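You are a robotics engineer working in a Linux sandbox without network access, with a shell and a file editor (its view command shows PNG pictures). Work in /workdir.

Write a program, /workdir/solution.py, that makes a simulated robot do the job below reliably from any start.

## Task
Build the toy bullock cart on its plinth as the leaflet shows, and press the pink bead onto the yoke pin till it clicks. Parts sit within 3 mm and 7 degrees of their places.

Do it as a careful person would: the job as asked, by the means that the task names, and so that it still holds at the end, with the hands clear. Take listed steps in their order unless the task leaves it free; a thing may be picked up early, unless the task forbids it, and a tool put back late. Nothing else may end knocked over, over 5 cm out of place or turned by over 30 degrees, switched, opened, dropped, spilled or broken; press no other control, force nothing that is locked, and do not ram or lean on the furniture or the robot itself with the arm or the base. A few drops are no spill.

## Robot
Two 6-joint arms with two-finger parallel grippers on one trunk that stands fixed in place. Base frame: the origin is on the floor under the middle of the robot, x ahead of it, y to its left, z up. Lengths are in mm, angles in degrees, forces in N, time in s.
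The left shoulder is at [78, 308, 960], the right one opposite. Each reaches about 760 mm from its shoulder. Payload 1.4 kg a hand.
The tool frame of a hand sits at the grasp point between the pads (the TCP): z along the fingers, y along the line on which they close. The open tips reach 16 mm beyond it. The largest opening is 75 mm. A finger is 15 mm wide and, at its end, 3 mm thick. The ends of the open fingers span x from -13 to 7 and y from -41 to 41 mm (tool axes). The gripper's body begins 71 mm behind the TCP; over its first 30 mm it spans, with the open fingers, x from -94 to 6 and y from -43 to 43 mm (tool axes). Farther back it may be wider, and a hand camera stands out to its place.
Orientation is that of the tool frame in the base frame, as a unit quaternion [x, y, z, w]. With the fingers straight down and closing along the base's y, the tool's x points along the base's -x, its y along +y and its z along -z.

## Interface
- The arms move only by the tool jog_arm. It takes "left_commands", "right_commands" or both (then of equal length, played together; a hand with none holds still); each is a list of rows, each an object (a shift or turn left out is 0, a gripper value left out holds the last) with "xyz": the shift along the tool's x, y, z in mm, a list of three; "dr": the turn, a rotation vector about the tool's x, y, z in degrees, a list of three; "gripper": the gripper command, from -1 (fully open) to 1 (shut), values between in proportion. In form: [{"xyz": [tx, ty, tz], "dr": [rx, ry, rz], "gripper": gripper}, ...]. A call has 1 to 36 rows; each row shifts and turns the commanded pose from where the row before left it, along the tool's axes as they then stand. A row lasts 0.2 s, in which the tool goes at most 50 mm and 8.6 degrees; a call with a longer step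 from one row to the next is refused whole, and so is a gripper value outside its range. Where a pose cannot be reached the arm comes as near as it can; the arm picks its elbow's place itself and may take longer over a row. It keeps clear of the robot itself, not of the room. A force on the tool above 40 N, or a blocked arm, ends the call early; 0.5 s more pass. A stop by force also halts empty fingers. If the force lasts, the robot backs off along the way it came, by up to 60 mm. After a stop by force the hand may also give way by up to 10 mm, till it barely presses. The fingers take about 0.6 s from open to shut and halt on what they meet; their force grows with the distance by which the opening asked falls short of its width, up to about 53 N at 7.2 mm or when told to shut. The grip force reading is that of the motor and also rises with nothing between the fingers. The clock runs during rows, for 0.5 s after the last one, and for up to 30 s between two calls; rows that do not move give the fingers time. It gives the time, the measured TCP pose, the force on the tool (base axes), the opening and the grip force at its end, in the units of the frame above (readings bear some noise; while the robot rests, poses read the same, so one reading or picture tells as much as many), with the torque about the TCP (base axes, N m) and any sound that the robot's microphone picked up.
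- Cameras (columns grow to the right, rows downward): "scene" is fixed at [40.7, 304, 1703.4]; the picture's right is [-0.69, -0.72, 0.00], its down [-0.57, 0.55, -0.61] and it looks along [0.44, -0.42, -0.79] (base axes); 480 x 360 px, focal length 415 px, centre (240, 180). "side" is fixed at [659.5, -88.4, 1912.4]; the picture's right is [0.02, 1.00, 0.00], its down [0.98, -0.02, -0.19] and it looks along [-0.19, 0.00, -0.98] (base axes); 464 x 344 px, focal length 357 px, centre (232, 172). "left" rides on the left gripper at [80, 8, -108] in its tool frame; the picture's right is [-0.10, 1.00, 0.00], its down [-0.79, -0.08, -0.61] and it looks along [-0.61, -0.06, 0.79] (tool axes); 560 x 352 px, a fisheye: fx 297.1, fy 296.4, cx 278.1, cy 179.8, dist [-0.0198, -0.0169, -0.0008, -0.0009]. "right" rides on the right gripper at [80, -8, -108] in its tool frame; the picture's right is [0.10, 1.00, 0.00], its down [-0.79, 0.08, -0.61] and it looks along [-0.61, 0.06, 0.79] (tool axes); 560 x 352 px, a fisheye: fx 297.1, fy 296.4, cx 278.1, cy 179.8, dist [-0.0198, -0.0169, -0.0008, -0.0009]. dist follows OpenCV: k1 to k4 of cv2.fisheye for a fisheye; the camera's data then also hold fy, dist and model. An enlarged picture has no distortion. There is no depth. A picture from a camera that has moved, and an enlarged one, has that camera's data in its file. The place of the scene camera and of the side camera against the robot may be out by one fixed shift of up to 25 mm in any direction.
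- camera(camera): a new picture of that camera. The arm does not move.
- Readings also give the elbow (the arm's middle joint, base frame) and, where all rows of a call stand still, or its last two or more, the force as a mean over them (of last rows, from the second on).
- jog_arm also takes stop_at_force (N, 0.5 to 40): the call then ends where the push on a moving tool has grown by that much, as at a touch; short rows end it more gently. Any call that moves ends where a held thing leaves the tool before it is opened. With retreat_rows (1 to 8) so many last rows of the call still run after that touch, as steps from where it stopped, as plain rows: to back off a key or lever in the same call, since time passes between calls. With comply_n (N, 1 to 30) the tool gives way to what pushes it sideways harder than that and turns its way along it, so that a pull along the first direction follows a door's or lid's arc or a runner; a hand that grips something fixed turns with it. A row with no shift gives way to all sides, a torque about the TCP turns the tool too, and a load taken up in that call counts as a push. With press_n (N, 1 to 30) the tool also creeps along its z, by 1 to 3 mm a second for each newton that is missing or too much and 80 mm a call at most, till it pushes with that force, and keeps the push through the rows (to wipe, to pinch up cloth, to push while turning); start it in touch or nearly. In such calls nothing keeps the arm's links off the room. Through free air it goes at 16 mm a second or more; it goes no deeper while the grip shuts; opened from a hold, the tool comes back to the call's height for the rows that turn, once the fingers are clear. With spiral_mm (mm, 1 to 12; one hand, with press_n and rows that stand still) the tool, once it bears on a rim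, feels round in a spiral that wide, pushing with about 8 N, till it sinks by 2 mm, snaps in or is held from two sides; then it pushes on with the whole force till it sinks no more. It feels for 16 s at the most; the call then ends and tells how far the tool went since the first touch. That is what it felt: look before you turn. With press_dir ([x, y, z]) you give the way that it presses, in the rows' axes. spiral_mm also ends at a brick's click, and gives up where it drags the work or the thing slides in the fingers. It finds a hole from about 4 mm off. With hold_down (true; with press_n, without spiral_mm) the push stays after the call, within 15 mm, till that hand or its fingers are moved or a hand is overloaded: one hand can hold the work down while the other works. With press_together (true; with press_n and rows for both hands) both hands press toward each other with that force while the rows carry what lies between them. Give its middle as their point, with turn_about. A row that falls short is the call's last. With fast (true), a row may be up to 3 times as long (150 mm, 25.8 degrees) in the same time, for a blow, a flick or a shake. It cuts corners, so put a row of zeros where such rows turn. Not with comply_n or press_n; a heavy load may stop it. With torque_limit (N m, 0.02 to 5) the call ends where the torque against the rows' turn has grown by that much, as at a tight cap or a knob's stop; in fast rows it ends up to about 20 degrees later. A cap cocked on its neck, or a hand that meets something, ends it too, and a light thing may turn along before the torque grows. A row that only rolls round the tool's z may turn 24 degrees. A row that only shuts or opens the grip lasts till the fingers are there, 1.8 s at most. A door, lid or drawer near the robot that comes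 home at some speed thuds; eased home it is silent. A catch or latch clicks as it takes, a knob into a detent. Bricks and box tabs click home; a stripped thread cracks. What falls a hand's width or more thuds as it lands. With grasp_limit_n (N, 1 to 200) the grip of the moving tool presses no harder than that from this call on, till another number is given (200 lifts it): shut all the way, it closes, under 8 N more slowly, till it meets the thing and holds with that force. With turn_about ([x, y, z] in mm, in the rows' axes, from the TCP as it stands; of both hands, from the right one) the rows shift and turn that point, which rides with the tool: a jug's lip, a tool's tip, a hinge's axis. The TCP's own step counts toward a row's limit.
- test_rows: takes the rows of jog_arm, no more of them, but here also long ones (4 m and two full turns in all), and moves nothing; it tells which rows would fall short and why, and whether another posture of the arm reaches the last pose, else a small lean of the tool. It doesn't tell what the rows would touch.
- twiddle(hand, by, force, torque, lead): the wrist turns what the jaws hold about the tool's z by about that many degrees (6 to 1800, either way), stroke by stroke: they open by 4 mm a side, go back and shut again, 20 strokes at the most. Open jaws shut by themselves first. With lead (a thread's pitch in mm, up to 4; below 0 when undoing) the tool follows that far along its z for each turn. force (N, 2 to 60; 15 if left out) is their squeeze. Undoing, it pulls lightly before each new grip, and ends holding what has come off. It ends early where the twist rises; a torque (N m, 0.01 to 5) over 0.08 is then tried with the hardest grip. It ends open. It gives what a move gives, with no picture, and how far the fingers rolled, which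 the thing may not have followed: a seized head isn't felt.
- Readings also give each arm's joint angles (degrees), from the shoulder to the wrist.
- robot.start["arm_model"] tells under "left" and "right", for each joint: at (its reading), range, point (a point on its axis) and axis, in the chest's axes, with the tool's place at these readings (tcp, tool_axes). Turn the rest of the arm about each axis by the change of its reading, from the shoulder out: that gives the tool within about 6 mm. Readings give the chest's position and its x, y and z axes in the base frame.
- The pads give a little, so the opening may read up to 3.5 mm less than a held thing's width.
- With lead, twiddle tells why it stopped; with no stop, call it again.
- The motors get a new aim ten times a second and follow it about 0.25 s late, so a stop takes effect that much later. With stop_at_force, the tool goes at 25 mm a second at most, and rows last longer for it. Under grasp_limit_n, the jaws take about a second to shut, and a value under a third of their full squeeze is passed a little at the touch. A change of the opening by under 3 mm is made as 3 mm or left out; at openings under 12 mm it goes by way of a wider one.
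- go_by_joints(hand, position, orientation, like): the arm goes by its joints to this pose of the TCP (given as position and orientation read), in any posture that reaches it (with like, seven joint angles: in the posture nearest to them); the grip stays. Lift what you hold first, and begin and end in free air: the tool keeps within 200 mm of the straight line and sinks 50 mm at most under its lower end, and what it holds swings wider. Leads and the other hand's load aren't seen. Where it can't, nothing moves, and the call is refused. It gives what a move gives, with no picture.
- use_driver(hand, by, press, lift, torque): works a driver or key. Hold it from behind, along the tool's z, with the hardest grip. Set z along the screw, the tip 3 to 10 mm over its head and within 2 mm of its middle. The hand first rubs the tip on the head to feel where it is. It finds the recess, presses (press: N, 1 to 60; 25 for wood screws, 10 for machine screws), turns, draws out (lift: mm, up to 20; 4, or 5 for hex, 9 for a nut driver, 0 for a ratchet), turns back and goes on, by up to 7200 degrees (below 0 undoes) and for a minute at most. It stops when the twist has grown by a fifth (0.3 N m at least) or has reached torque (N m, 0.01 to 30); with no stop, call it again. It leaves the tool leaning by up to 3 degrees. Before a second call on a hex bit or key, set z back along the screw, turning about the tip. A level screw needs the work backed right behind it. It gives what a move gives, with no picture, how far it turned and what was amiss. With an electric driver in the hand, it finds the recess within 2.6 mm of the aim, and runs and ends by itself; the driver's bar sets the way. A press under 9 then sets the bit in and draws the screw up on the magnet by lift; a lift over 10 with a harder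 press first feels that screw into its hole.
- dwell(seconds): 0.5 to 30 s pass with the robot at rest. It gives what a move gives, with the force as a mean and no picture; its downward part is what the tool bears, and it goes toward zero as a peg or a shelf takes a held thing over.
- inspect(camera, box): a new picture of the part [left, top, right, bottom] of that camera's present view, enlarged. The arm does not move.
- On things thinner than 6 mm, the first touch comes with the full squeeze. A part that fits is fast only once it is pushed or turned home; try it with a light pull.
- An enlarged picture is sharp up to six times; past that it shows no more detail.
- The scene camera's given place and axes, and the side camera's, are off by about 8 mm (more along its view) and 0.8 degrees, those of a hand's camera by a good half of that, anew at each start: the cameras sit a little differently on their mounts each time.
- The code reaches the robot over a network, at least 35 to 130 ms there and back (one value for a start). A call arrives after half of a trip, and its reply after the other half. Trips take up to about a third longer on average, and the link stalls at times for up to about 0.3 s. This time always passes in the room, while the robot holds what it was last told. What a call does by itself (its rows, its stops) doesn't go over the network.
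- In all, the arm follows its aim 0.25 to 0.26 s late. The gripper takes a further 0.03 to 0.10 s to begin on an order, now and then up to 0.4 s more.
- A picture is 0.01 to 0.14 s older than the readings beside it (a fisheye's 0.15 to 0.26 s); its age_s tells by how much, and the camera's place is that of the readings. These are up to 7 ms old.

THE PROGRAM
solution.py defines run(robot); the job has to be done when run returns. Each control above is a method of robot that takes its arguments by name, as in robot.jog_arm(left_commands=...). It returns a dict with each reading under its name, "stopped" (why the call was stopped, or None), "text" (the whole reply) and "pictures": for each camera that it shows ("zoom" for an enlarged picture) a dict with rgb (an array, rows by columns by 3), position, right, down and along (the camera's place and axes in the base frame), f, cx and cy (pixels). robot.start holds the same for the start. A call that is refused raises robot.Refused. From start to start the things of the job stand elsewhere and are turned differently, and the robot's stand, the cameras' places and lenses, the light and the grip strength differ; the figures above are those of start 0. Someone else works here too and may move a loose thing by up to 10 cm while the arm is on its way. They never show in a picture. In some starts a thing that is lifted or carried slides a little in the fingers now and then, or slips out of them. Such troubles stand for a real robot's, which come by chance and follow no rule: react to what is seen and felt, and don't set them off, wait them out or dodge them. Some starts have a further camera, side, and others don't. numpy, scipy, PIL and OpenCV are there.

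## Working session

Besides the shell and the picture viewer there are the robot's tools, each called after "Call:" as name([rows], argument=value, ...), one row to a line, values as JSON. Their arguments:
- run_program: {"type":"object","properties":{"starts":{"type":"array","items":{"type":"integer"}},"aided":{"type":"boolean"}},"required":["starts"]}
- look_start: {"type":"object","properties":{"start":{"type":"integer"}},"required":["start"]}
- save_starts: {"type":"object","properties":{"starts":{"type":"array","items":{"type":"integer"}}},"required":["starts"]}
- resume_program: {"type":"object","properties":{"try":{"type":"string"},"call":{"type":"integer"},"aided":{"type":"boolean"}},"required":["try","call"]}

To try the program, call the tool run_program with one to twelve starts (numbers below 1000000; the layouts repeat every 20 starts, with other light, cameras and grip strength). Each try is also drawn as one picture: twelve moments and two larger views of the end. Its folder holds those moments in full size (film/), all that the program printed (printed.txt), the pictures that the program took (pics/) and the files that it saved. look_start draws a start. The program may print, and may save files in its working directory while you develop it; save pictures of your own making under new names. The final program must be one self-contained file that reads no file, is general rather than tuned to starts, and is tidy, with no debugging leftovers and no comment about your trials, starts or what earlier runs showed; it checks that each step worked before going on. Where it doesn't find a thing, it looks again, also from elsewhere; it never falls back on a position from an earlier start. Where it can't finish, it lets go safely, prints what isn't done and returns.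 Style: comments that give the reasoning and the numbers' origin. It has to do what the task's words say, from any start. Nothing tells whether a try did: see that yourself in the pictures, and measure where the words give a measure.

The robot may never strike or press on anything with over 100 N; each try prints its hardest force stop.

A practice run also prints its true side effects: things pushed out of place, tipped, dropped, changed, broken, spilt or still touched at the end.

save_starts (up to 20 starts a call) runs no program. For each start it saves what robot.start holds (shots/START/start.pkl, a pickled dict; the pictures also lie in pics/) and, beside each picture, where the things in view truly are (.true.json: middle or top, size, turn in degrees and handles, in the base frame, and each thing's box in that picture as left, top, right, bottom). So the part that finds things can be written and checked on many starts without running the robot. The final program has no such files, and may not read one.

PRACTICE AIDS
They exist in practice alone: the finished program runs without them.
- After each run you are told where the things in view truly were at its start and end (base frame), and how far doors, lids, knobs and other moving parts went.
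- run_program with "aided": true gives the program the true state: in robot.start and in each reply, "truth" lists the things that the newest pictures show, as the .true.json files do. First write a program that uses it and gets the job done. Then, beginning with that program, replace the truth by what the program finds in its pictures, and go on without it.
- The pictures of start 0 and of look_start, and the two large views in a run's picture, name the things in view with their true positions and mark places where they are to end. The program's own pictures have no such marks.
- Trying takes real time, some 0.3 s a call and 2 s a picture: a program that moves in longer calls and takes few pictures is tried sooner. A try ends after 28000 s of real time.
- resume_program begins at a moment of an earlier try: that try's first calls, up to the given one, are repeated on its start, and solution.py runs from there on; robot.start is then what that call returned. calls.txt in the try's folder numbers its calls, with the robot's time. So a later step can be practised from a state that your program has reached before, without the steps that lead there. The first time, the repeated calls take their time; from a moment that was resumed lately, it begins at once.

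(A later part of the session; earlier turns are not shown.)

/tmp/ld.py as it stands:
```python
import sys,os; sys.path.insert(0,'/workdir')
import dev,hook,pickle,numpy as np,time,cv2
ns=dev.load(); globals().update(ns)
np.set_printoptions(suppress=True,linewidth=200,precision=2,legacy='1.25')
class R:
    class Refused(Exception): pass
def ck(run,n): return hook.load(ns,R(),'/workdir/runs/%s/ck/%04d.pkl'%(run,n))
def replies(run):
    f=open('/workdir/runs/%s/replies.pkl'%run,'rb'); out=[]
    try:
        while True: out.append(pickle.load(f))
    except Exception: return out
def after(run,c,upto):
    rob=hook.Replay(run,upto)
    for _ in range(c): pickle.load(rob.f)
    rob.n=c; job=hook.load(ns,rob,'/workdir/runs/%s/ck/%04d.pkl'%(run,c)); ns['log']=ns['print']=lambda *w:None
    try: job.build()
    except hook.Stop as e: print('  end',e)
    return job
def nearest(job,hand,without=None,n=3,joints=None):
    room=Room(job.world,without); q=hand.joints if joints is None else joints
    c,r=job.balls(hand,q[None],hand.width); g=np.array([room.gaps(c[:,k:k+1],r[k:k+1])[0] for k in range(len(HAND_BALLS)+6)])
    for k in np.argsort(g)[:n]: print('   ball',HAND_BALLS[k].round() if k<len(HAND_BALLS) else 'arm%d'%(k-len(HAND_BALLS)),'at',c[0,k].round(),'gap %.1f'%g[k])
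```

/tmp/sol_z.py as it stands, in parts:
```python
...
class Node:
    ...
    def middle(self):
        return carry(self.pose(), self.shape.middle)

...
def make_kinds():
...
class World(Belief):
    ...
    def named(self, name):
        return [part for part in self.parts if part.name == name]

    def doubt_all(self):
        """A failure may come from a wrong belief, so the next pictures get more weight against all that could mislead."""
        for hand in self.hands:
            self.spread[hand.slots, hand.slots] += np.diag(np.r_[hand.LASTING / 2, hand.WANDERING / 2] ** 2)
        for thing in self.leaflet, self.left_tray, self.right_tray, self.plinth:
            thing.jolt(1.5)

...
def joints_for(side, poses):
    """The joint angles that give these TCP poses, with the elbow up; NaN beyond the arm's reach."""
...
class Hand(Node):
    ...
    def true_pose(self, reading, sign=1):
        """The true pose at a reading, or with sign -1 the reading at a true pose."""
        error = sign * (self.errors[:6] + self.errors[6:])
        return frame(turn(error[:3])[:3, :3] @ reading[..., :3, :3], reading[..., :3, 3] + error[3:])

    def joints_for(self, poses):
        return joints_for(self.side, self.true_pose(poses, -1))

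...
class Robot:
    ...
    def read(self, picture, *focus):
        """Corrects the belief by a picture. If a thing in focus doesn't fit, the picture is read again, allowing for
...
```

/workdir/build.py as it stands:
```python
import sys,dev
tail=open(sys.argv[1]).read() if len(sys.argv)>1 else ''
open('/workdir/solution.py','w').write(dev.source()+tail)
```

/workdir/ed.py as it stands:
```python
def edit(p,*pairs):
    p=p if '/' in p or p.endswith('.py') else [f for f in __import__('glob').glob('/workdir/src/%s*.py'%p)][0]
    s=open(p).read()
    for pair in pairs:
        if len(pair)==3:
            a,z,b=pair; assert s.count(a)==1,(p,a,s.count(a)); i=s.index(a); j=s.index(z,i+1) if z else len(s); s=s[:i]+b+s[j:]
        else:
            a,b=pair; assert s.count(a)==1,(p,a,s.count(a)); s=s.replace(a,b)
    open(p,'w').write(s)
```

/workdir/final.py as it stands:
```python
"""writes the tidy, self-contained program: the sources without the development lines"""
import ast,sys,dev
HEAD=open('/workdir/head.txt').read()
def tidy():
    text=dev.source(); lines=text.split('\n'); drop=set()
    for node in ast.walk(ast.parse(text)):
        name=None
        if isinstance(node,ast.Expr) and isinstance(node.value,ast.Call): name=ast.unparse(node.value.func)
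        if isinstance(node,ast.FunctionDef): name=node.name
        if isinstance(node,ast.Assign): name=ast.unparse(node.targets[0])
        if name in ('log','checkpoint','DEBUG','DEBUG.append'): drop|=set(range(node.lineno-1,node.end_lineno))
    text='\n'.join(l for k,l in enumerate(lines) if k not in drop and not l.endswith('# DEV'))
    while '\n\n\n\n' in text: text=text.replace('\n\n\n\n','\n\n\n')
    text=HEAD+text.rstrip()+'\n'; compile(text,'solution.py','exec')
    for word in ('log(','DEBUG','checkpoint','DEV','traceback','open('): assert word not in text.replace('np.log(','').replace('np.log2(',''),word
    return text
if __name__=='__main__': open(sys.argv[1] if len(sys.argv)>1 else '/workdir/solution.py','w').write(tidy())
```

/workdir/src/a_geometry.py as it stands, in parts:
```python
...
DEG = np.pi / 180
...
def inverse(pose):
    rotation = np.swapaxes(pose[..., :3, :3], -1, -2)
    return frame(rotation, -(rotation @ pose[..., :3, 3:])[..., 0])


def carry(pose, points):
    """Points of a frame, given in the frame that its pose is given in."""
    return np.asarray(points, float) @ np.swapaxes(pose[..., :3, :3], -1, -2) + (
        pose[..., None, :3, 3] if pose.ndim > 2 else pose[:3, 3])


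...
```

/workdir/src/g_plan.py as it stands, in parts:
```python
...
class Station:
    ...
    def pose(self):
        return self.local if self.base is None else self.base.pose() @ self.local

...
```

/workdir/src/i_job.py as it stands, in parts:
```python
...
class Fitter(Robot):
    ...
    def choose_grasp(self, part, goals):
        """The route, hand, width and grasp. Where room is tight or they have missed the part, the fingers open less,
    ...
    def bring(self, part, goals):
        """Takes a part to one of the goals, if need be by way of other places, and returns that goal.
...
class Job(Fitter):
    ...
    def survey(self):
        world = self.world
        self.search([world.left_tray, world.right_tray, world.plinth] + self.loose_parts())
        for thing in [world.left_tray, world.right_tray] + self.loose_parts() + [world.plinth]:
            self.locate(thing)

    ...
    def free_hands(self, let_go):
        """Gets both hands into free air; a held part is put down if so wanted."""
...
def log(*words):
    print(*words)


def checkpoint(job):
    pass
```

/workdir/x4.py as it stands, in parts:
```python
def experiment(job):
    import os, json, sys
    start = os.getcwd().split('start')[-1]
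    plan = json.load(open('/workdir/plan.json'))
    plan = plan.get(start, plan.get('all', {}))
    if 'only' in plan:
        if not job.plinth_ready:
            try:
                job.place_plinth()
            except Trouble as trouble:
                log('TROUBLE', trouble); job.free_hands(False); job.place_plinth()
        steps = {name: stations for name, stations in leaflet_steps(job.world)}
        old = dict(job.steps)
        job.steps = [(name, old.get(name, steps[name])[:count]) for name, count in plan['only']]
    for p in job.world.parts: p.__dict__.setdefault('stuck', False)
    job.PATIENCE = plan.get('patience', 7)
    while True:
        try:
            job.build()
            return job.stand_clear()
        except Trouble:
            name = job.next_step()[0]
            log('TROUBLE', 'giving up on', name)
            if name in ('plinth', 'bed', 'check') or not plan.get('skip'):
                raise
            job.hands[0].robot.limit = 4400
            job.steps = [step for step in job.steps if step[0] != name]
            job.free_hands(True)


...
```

```bash
cd /workdir; python - <<'E'
from ed import edit
edit('x4.py',("""    if 'only' in plan:""","""    if 'clear' in plan:
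        job.survey(); job.world.plinth_place = job.world.plinth.pose()
        for name in plan['clear']:
            for _ in range(4):
                try:
                    checkpoint(job); job.bring(job.world.named(name)[0], None); break
                except Trouble as trouble:
                    log('TROUBLE', trouble); job.world.doubt_all(); job.free_hands(True)
        return
    if 'only' in plan:"""),("p.__dict__.setdefault('stuck', False)","p.__dict__.setdefault('misses', collections.Counter())"))
E
cat > plan.json <<'E'
{"all":{"patience":7,"skip":1},"109":{"clear":["bead","churn"]},"129":{"clear":["bead","churn"]}}
E
python build.py x4.py; cat > /tmp/a.py <<'E'
exec(open('/tmp/ld.py').read())
import collections
run='043_start69'
K=make_kinds(); ns['log']=lambda *w:print('     ',*w)
def show(job,name):
    w=job.world; p=w.named(name)[0]; p.kind=K[name]; p.misses=collections.Counter(); p.grips=[]
    print(name,p.middle().round(1),p.pose()[:3,2].round(2)); t0=time.time()
    try: r,hand,width,g=job.choose_grasp(p,None)
    except Trouble as e: return print(e,time.time()-t0)
    tool=p.pose()@g
    print('  ',r.spare,r.graze,'cost %.1f'%r.cost,'w %.1f'%width,'z',tool[:3,2].round(2),'y',tool[:3,1].round(2),'part at',carry(inverse(tool),p.middle()).round(1),'cam',carry(hand.true_pose(tool,-1),np.array([80,0,-114.])).round(),(hand.joints_for(tool)/DEG).round(),'%.1fs'%(time.time()-t0))
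show(ck(run,66),'bead'); show(ck(run,140),'bead')
E
python /tmp/a.py
```

```text
bead [297.7 299.1 747.3] [-0.35  0.93  0.14]
         tightness [9.4]
   9 1.5 cost 17.6 w 21.7 z [ 0.03  0.06 -1.  ] y [-0.05  1.    0.06] part at [-7.  0. 12.] cam [216. 286. 876.] [ -3.  25. 132.  26.   6.  -5.] 1.0s
bead [296.4 298.8 747.3] [-0.35  0.93  0.15]
         tightness [9.3]
   9 1.5 cost 17.6 w 21.7 z [ 0.03  0.06 -1.  ] y [-0.05  1.    0.06] part at [-7.  0. 12.] cam [214. 284. 880.] [ -2.  23. 132.  26.   2.  -5.] 0.9s
```

Call:
run_program(starts=[109,129], aided=true)

```text
start 109: the program ran to its end; ended at 126 s after 57 calls; force stops 0; side effects: none; picture: runs/044_start109/film.png
truly, at the start (base frame, mm): cart plinth middle [455.0, 43.0, 777.0], turned -89.0 degrees; brass linchpin middle [481.0, 214.0, 755.0], turned 8.0 degrees; cart side rail middle [448.0, -193.0, 768.0], turned -86.0 degrees; cart wheel middle [395.0, 306.0, 785.0], turned -90.0 degrees; cart wheel middle [395.0, 431.0, 785.0], turned -90.0 degrees; brass linchpin middle [462.0, 517.0, 755.0], turned -62.0 degrees; cart side rail middle [493.0, -190.0, 768.0], turned -86.0 degrees; red cart stake middle [344.0, -209.0, 777.0], turned 94.0 degrees; wooden bullock middle [555.0, -338.0, 798.0], turned 28.0 degrees; yellow cart stake middle [340.0, -159.0, 777.0], turned 94.0 degrees; red cart stake middle [347.0, -258.0, 777.0], turned 94.0 degrees; red cart stake middle [390.0, -155.0, 777.0], turned 94.0 degrees; cart bed middle [510.0, 368.0, 782.0], turned -90.0 degrees; yellow cart stake middle [397.0, -255.0, 777.0], turned 94.0 degrees; red cart stake middle [393.0, -205.0, 777.0], turned 94.0 degrees; toy milk churn middle [251.0, -246.0, 753.0],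 turned -83.0 degrees
truly, at the end (base frame, mm): cart plinth middle [455.0, 43.0, 777.0], turned -89.0 degrees; brass linchpin middle [481.0, 214.0, 755.0], turned 8.0 degrees; cart side rail middle [448.0, -193.0, 768.0], turned -86.0 degrees; cart wheel middle [395.0, 304.0, 785.0], turned -90.0 degrees; cart wheel middle [395.0, 431.0, 785.0], turned -90.0 degrees; brass linchpin middle [462.0, 517.0, 755.0], turned -62.0 degrees; cart side rail middle [493.0, -190.0, 768.0], turned -86.0 degrees; red cart stake middle [344.0, -209.0, 777.0], turned 94.0 degrees; wooden bullock middle [555.0, -338.0, 798.0], turned 28.0 degrees; yellow cart stake middle [340.0, -159.0, 777.0], turned 94.0 degrees; red cart stake middle [347.0, -258.0, 777.0], turned 94.0 degrees; red cart stake middle [390.0, -155.0, 777.0], turned 94.0 degrees; cart bed middle [510.0, 368.0, 782.0], turned -90.0 degrees; yellow cart stake middle [397.0, -255.0, 777.0], turned 94.0 degrees; red cart stake middle [393.0, -205.0, 777.0], turned 94.0 degrees; toy milk churn middle [440.0, -318.0, 769.0], turned -34.0 degrees
DONE fitted 0 calls 57 t 126

start 129: the program ran to its end; ended at 141 s after 65 calls; force stops 0; side effects: none; picture: runs/044_start129/film.png
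truly, at the start (base frame, mm): cart plinth middle [455.0, 44.0, 777.0], turned -89.0 degrees; brass linchpin middle [481.0, 214.0, 755.0], turned 8.0 degrees; cart side rail middle [448.0, -193.0, 768.0], turned -86.0 degrees; cart wheel middle [395.0, 306.0, 785.0], turned -90.0 degrees; cart wheel middle [395.0, 431.0, 785.0], turned -90.0 degrees; brass linchpin middle [462.0, 517.0, 755.0], turned -62.0 degrees; cart side rail middle [493.0, -190.0, 768.0], turned -86.0 degrees; red cart stake middle [344.0, -208.0, 777.0], turned 94.0 degrees; wooden bullock middle [555.0, -337.0, 798.0], turned 28.0 degrees; yellow cart stake middle [340.0, -159.0, 777.0], turned 94.0 degrees; red cart stake middle [347.0, -258.0, 777.0], turned 94.0 degrees; red cart stake middle [390.0, -155.0, 777.0], turned 94.0 degrees; cart bed middle [510.0, 368.0, 782.0], turned -90.0 degrees; yellow cart stake middle [397.0, -255.0, 777.0], turned 94.0 degrees; red cart stake middle [393.0, -205.0, 777.0], turned 94.0 degrees; toy milk churn middle [251.0, -246.0, 753.0], turned -82.0 degrees
truly, at the end (base frame, mm): cart plinth middle [455.0, 44.0, 777.0], turned -89.0 degrees; brass linchpin middle [481.0, 214.0, 755.0], turned 8.0 degrees; cart side rail middle [448.0, -193.0, 768.0], turned -86.0 degrees; cart wheel middle [395.0, 304.0, 785.0], turned -90.0 degrees; cart wheel middle [395.0, 431.0, 785.0], turned -90.0 degrees; brass linchpin middle [462.0, 517.0, 755.0], turned -62.0 degrees; cart side rail middle [493.0, -190.0, 768.0], turned -86.0 degrees; red cart stake middle [344.0, -208.0, 777.0], turned 94.0 degrees; wooden bullock middle [555.0, -337.0, 798.0], turned 28.0 degrees; yellow cart stake middle [340.0, -159.0, 777.0], turned 94.0 degrees; red cart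 stake middle [347.0, -258.0, 777.0], turned 94.0 degrees; red cart stake middle [390.0, -155.0, 777.0], turned 94.0 degrees; cart bed middle [510.0, 368.0, 782.0], turned -90.0 degrees; yellow cart stake middle [397.0, -255.0, 777.0], turned 94.0 degrees; red cart stake middle [393.0, -205.0, 777.0], turned 94.0 degrees; toy milk churn middle [452.0, -316.0, 769.0], turned 92.0 degrees
36 the bead slipped out of the left hand
DONE fitted 0 calls 65 t 141
```

```bash
cd /workdir; for r in 044_start109 044_start129; do echo == $r; awk '/CHECKPOINT/{f=1} f' runs/$r/log.txt | cut -c1-220 | tail -n +1 | awk -F'[][ ]' '$2>=24'; done | grep -v "^\[[0-9 /]*\]     find.*False" | head -120
```

```text
== 044_start109
[24 72/81]     look left j0 bead 0.68
[26 74/84]     look left j0 bead 0.65
[26 74/84]       trim [[-1.6, -3.4, -1.3]] [ 0.    0.33  0.    0.   -1.19  0.  ] False
[27 76/86]       trim [[-1.5, -2.9, -1.3]] [ 0.    0.26  0.05  0.   -1.01  0.  ] False
[28 77/87]       trim [[1.1, -2.2, 1.2]] [ 0.   -0.39  0.    0.03 -0.75  0.  ] False
[29 79/88]       trim [[-1.2, -1.1, -1.2]] [ 0.    0.29  0.02  0.   -0.39  0.  ] False
[30 80/89]       trim [[0.9, -0.4, 1.6]] [ 0.   -0.43  0.    0.14  0.   -0.5 ] False
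[31 81/90]       trim [[-1.0, 0.7, -0.9]] [0. 0. 0. 0. 0. 0.] True
[31 81/90]   grasp error [1.1 0.7 0.9] [-0.  -0.5 -0.6]
[32 83/91]   width 19.9
[33 85/94] put bead at [458. 285. 764.] up [-0.87 -0.5   0.  ] z [-0.02  0.09 -1.  ]
[35 90/102]     look left j0 bead 0.73
[39 96/109]     look left j0 bead 0.79
[39 96/109] CHECKPOINT 39 0
[39 96/111]    tightness [2.0]
[39 96/111] pick churn right cost 7.5 direct w 27.0 at [ 257. -246.  764.] z [-0.16 -0.21 -0.96] grasp [11.  3. 12.] q [ 15.  25. 132.  33.  -9.  39.]
[39 96/111]    opening 0.0 [ 1.7   2.81  6.16 12.15]
[41 102/116]     look right j0 churn 0.86
[43 105/119]     look right j0 churn 0.82
[43 105/119]       trim [[6.6, -0.2, -3.1]] [ 0.    0.18  0.   -1.73 -0.69  0.  ] False
[44 107/120]       trim [[3.8, -0.6, -2.4]] [ 0.    0.26  0.   -1.1  -0.55  0.  ] False
[45 108/121]       trim [[1.6, -0.1, -1.6]] [ 0.    0.25  0.   -0.59 -0.19  0.  ] False
[46 110/122]       trim [[1.3, 0.4, 0.3]] [0. 0. 0. 0. 0. 0.] True
[47 110/123]     look right j0 churn 0.81
[47 110/123]       trim [[1.6, 1.5, 1.0]] [ 0.   -0.38  0.    0.    0.07  1.35] False
[48 111/124]       trim [[-2.0, -0.4, -2.3]] [ 0.    0.68  0.   -0.05  0.    0.33] False
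[49 113/125]       trim [[1.5, -0.5, 0.6]] [0. 0. 0. 0. 0. 0.] True
[49 113/125]   grasp error [-1.6 -0.  -0.7] [-0.9  1.2 -1.2]
[50 114/126]   width 25.6
[51 116/128] put churn at [ 456. -311.  772.] up [-0.86 -0.5  -0.14] z [-0.04 -0.04 -1.  ]
[53 120/134]     look right j0 churn 0.84
[57 126/140]     look right j0 churn 0.83
[57 126/140] DONE
== 044_start129
[26 68/81] CHECKPOINT 26 0
[26 68/82]    tightness [9.3]
[26 68/82] pick bead left cost 14.9 direct w 21.9 at [306. 289. 763.] z [ 0.08  0.13 -0.99] grasp [13. -1. 10.] q [ -8.  22. 134.  22.   7.  -5.]
[26 68/82]    opening 0.0 [6.61 9.06 6.64 8.5 ]
[28 72/86]     look left j0 tray 0.10 bead 0.66
[30 75/89]     look left j0 tray 0.43 bead 0.68
[30 75/89]       trim [[0.7, 0.7, -1.9]] [ 0.    0.44  0.   -0.53  0.    1.07] False
[31 77/91]       trim [[0.8, 0.3, -1.8]] [ 0.    0.4   0.   -0.51  0.    0.43] False
[32 78/92]       trim [[0.4, 0.1, -1.6]] [0. 0. 0. 0. 0. 0.] True
[32 78/92]   grasp error [-0.2 -0.1  1.6] [ 0.2 -0.3 -2.6]
[33 79/93]   width 19.8
[34 81/96] put bead at [322.  35. 748.] up [0.87 0.5  0.  ] z [ 0.01 -0.1  -0.99]
[36 84/98] TROUBLE the bead slipped out of the left hand
[36 84/98] CHECKPOINT 36 0
[38 88/102]     look left j0 bead 0.01
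[38 88/103]     find bead True (array([350., 262., 767.]), array([-0.14,  0.18,  0.97])) ['547 0.61 37', '589 0.48 22']
[38 88/106]    tightness [0.9]
[38 88/106] pick bead left cost 2.6 direct w 15.1 at [349. 263. 778.] z [ 0.11 -0.08 -0.99] grasp [ 1. -1. 21.] q [-14.  20. 131.  25.  -3.  62.]
[38 88/107]    opening 4.0000000000000036 [0.56 0.56 0.58 0.61]
[40 95/112]     look left j0 bead 0.80
[42 98/115]     look left j0 bead 0.65
[42 98/115]       trim [[2.4, 2.6, 1.0]] [0.   0.   0.   0.   0.88 2.19] False
[43 100/116]       trim [[0.5, 1.2, 0.7]] [0. 0. 0. 0. 0. 0.] True
[43 100/116]   grasp error [ 1.   0.8 -0.7] [ 0.6  0.3 -0.6]
[44 101/117]   width 13.7
[45 103/120] put bead at [472. 321. 757.] up [-0.18 -0.1   0.98] z [ 0.09  0.06 -0.99]
[47 108/128]     look left j0 bead 0.71
[51 114/135]     look left j0 tray 0.14 bead 0.74
[51 114/135] CHECKPOINT 51 0
[51 114/137]    tightness [1.7]
[51 114/137] pick churn right cost 8.6 direct w 27.0 at [ 268. -242.  764.] z [-0.14 -0.22 -0.97] grasp [13.  3. 12.] q [ 15.  25. 133.  33.  -9.  39.]
[51 114/137]    opening 0.0 [1.34 1.73 2.27 2.96]
[53 122/143]     look right j0 churn 0.82
[55 125/146]     look right j0 churn 0.79
[55 125/146]       trim [[3.6, -0.2, -0.0]] [ 0.   -0.28  0.   -0.61 -0.39  0.  ] False
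[56 126/147]       trim [[-1.8, -0.5, -2.8]] [ 0.01  0.79  0.   -0.2   0.    0.  ] False
[57 128/148]       trim [[-0.5, 0.5, 0.1]] [0. 0. 0. 0. 0. 0.] True
[57 128/148]   grasp error [ 0.7  0.3 -0.2] [-1.1  1.8  0.5]
[58 129/149]   width 25.8
[59 131/151] put churn at [ 476. -301.  772.] up [-0.86 -0.5  -0.14] z [-0.02 -0.03 -1.  ]
[61 135/157]     look right j0 churn 0.84
[65 141/163]     look right j0 churn 0.82
[65 141/163] DONE
```

```bash
cd /workdir && cp -r src src_044 && cat plan.json && ls && python final.py /tmp/tidy.py && wc /tmp/tidy.py && cat head.txt
```

```text
{"all":{"patience":7,"skip":1},"109":{"clear":["bead","churn"]},"129":{"clear":["bead","churn"]}}
__pycache__
an1.py
an2.py
an3.py
build.py
cal.pkl
dev.py
dry.py
dryall.sh
ed.py
fake.py
final.py
fit.py
head.txt
hook.py
kin0.py
layouts.pkl
old_dry
picks.py
pics
plan.json
plan8.json
q.py
raw.py
rect.py
retrack.py
rp.py
runs
sess.py
shots
solution.py
src
src_023
src_025
src_027
src_028
src_031
src_032
src_033
src_034
src_034b
src_035
src_039
src_042
src_043
src_044
st.py
start0
t_plan.py
t_survey.py
tile.py
v
wh.py
x1.py
x2.py
x3.py
x4.py
x5.py
x6.py
x7.py
x8.py
x9.py
  3045  21406 173873 /tmp/tidy.py
"""Builds the toy bullock cart on its plinth, in the leaflet's order, and presses the bead on till it clicks.

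The arms are soft and their readings are off by millimetres, while the pegs have half a millimetre of play. So nothing
is done blind: one Kalman filter holds the poses of all things, hands and cameras, and is corrected by matching the
edges of shape models to enlarged pictures. One hand fits a part while the camera of the other watches from the side.
Every step is checked by sight; after a failure the cart is looked over and the step is planned anew.
"""
```

```bash
cd /workdir && cat fake.py | head -60; cat final.py; grep -n "print(" /tmp/tidy.py
```

```text
"""offline stand-in: exact kinematics + constant error, ray-cast pictures, parts stick to the fingers"""
import sys,time; sys.path.insert(0,'/workdir')
import dev,numpy as np,cv2,pickle
NS=dev.load(); globals().update(NS)
class Fake:
    class Refused(Exception): pass
    def __init__(s,start,render=True):
        s.start=dev.pk('/workdir/shots/%d/start'%start); s.W=W=World(); L=dev.pk('/workdir/layouts')[start]; s.t=0; s.render=render; s.n=0
        lo=L['tb'][1]; W.table.shape=Shape([box('table',(lo[0],lo[0]+900),(lo[1],lo[1]+1185),(-1,0))],50,100)
        for k,t in enumerate([W.table,W.leaflet,W.left_tray,W.right_tray,W.plinth]+W.parts):
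            t.parent=None; t.local=L[k][1] if k in L else shift(680,-520,740); W.scenery.append(t)
        s.h={n:Hand(W,s,n) for n in('left','right')}; rng=np.random.default_rng(start)
        for h in s.h.values():
            h.errors=np.r_[h.LASTING*rng.normal(size=6)*.7*render,np.zeros(6)]; h.stand(h.joints,75); h.cmd=link_poses(h.side,h.joints)[-1]; h.q=h.joints.copy(); h.w=75
        s.fixed={n:camera_pose(p) for n,p in s.start['pictures'].items()}
    def reply(s):
        r=dict(stopped=None,text='',t=s.t)
        for n,h in s.h.items():
            T=link_poses(h.side,h.q)[-1]; q=(h.q/DEG).round(1)
            r.update({n+'_position':T[:3,3],n+'_orientation':Rotation.from_matrix(T[:3,:3]).as_quat(),n+'_grip_width':h.w,n+'_ft_force':np.zeros(3),n+'_joint angles':[-h.side*q[0],q[1],0,q[2],q[3],90+h.side*q[4],-h.side*q[5]]})
        for n,h in s.h.items(): h.take_in(r)
        return r
    def jog_arm(s,**k):
        for n,h in s.h.items():
            h.n=TICK*np.random.normal(size=6)*s.render; hist=[]
            for row in k.get(n+'_commands',[]):
                assert np.linalg.norm(row.get('xyz',0))<=50 and np.linalg.norm(row.get('dr',0))<=8.6
                h.cmd=h.cmd@small_pose(np.r_[np.array(row.get('dr',[0,0,0]))*DEG,row.get('xyz',[0,0,0])]); q=joints_for(h.side,h.cmd); s.t+=.2
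                if np.all(np.isfinite(q)): hist.append(q)
                if 'gripper' in row and len(hist): h.q=np.clip(h.q,q-BAND+h.n,q+BAND+h.n)
                if 'gripper' in row:
                    s.reply(); w=75*(1-row['gripper'])/2
                    if w>h.w and h.held: h.held.hand_over(None); h.held=None
                    if w<h.w and not h.held:
                        for t in s.W.parts+[s.W.plinth]:
                            x,y,z=carry(inverse(h.pose())@t.pose(),t.shape.points).T; b,f,i,_=finger_spans(z); m=(z<16)&(z>-60)&(x>b)&(x<f)&(abs(y)<h.w/2+1)
                            if m.sum()>5 and (y-i)[m].max()-(y+i)[m].min()>w:
                                hi,lo=(y-i)[m].max(),(y+i)[m].min(); w=hi-lo; t.hand_over(h); t.local=shift(0,-(hi+lo)/2,0)@t.local; h.held=t; break
                    h.w=w; s.t+=.5
            if hist:
                H=np.array([getattr(h,'c0',hist[0])]+hist+hist[-1:]*2); h.c0=hist[-1]
                for a,b,c in zip(H,H[1:],H[2:]):
                    q=.2*a+.6*b+.2*c; h.q=h.q+np.where((b-a)*(c-b)<-1e-5,.7,1)*(np.clip(h.q,q-BAND+h.n,q+BAND+h.n)-h.q)
        s.t+=.6; return s.reply()
    def dwell(s,seconds): s.t+=seconds; return s.reply()
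    def inspect(s,camera,box):
        p=s.start['pictures'][camera]; b=np.array(box,float).reshape(2,2)-[p['cx'],p['cy']]; s.t+=.1
        if camera in s.h:
            h=s.h[camera]; given=h.reading@h.camera.mount; true=h.pose()@h.camera.mount; size=np.array([560,560])
            c=np.array([(x,y) for x in b[:,0] for y in b[:,1]]); r=np.linalg.norm(c,axis=1,keepdims=True); c=c/r*np.tan(np.minimum(r/p['f'],1.1))
        else: given=s.fixed[camera]; true=shift(8,-10,5)@given; size=np.array(p['rgb'].shape[1::-1]); c=b/p['f']
        f=(size/np.ptp(c,axis=0)).min(); cc=size/2-f*(c.min(0)+c.max(0))/2; im=np.zeros((size[1],size[0],3),np.uint8)
        if s.render:
            px=np.argwhere(np.ones(size[::-1]//2))[:,::-1]*2+1.; rays=unit(np.c_[(px-cc)/f,np.ones(len(px))])@true[:3,:3].T; D=np.full(len(px),1e5); C=np.full((len(px),3),120.)
            for t in s.W.scenery:
                v=t.middle()-true[:3,3]; d=np.linalg.norm(v); m=np.flatnonzero(rays@v>(np.sqrt(d*d-t.shape.reach**2) if d>t.shape.reach else -1e9))
                if len(m):
                    dist,_,pa,no=Stage([(t.shape,t.pose())],true[:3,3]).cast(rays[m]); k=dist<D[m]; D[m[k]]=dist[k]; C[m[k]]=PAINT_TABLE[pa[k],:3]*(.75+.35*abs(no[k]@unit([.3,.2,1])))[:,None]
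            im=cv2.resize(cv2.GaussianBlur(np.clip(C,0,255).reshape(*size[::-1]//2,3),(0,0),.5),tuple(size),interpolation=cv2.INTER_CUBIC).clip(0,255).astype(np.uint8)
        return dict(pictures=dict(zoom=dict(rgb=im,f=f,cx=cc[0],cy=cc[1],position=given[:3,3],right=given[:3,0],down=given[:3,1],along=given[:3,2])))
"""writes the tidy, self-contained program: the sources without the development lines"""
import ast,sys,dev
HEAD=open('/workdir/head.txt').read()
def tidy():
    text=dev.source(); lines=text.split('\n'); drop=set()
    for node in ast.walk(ast.parse(text)):
        name=None
        if isinstance(node,ast.Expr) and isinstance(node.value,ast.Call): name=ast.unparse(node.value.func)
        if isinstance(node,ast.FunctionDef): name=node.name
        if isinstance(node,ast.Assign): name=ast.unparse(node.targets[0])
        if name in ('log','checkpoint','DEBUG','DEBUG.append'): drop|=set(range(node.lineno-1,node.end_lineno))
    text='\n'.join(l for k,l in enumerate(lines) if k not in drop and not l.endswith('# DEV'))
    while '\n\n\n\n' in text: text=text.replace('\n\n\n\n','\n\n\n')
    text=HEAD+text.rstrip()+'\n'; compile(text,'solution.py','exec')
    for word in ('log(','DEBUG','checkpoint','DEV','traceback','open('): assert word not in text.replace('np.log(','').replace('np.log2(',''),word
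    return text
if __name__=='__main__': open(sys.argv[1] if len(sys.argv)>1 else '/workdir/solution.py','w').write(tidy())
2932:        print(f'A {name} is in its place.')
3016:                print(f'Trying the {name} again, because {trouble}.')
3035:                print(f'The hands are not clear yet, because {trouble}.')
3042:        print('The cart is built, and the bead has clicked.')
3044:        print(f'Gave up, because {trouble}. Not done: {", ".join(job.undone()) or "the last check"}.')
```

```bash
cd /workdir && (timeout 170 python dry.py 16 > /tmp/dry16.txt 2>&1 & timeout 170 python dry.py 13 > /tmp/dry13.txt 2>&1 ; wait); tail -n 30 /tmp/dry16.txt; tail -n 30 /tmp/dry13.txt
```

```text
A bullock is in its place.
A bullock is in its place.
A bed is in its place.
A wheel is in its place.
A wheel is in its place.
A linchpin is in its place.
A linchpin is in its place.
A driver is in its place.
A churn is in its place.
A yellow stake is in its place.
A yellow stake is in its place.
A red stake is in its place.
A red stake is in its place.
A red stake is in its place.
A red stake is in its place.
A rail is in its place.
A rail is in its place.
A yoke is in its place.
A bead is in its place.
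== 16 moves 22 total 81 fails [] 79 s
   plinth to [385.   3. 740.] [  0.   0. -35.] cost 100 stay 193 of 85 | plinth: L0(18)>(17 e95) | bullock: R9(28)>(60 e134) | bullock: R5(27)>(44 e132) | bed: L0(6)>(6 e104) | wheel: L3(0)>(14 e79) | wheel: L5(0)>(2 e94) | linchpin: L1(5)>(6 e104) | linchpin: L2(6)>(5 e92) | driver: R5(37)>(55 e126) | churn: R15(15)>via[489 -334 -0.1](15 e67) R6(44)>(55 e129) | yellow: R1(6)>(5 e92) | yellow: R1(18)>(20 e80) | red: R0(6)>(7 e93) | red: R0(6)>(6 e81) | red: R0(6)>(3 e73) | red: R1(18)>(20 e69) | rail: R3(6)>(7 e85) | rail: R5(6)>(5 e67) | yoke: R5(18)>(20 e84) | bead: L18(2)>via[430 390 0.0](1 e106) L8(36)>(55 e85) PRESS lean 6 e74 max 25 N
A bullock is in its place.
A bullock is in its place.
A bed is in its place.
A wheel is in its place.
A wheel is in its place.
A linchpin is in its place.
A linchpin is in its place.
A driver is in its place.
A churn is in its place.
A yellow stake is in its place.
A yellow stake is in its place.
A red stake is in its place.
A red stake is in its place.
A red stake is in its place.
A red stake is in its place.
A rail is in its place.
A rail is in its place.
A yoke is in its place.
A bead is in its place.
== 13 moves 22 total 81 fails [] 93 s
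   plinth to [401.   4. 740.] [  0.   0. -89.] cost 127 stay 345 of 72 | plinth: R3(18)>(15 e63) | bullock: R0(6)>(8 e77) | bullock: R8(30)>via[480 -336 1.0](29 e88) R0(6)>(6 e97) | bed: L5(30)>(29 e124) | wheel: L2(0)>(13 e86) | wheel: L2(0)>(45 e108) | linchpin: L2(6)>(4 e61) | linchpin: L3(4)>(7 e112) | driver: R12(3)>via[514 -456 0.0](1 e71) R4(36)>(52 e88) | churn: R1(29)>(30 e74) | yellow: R2(18)>(17 e74) | yellow: R3(18)>(18 e51) | red: R1(30)>(31 e77) | red: R1(18)>(19 e78) | red: R1(18)>(17 e74) | red: R1(30)>(29 e62) | rail: R5(30)>(33 e82) | rail: R8(30)>(30 e63) | yoke: R12(22)>(22 e96) | bead: L7(34)>(55 e75) PRESS lean 6 e86 max 34 N
```

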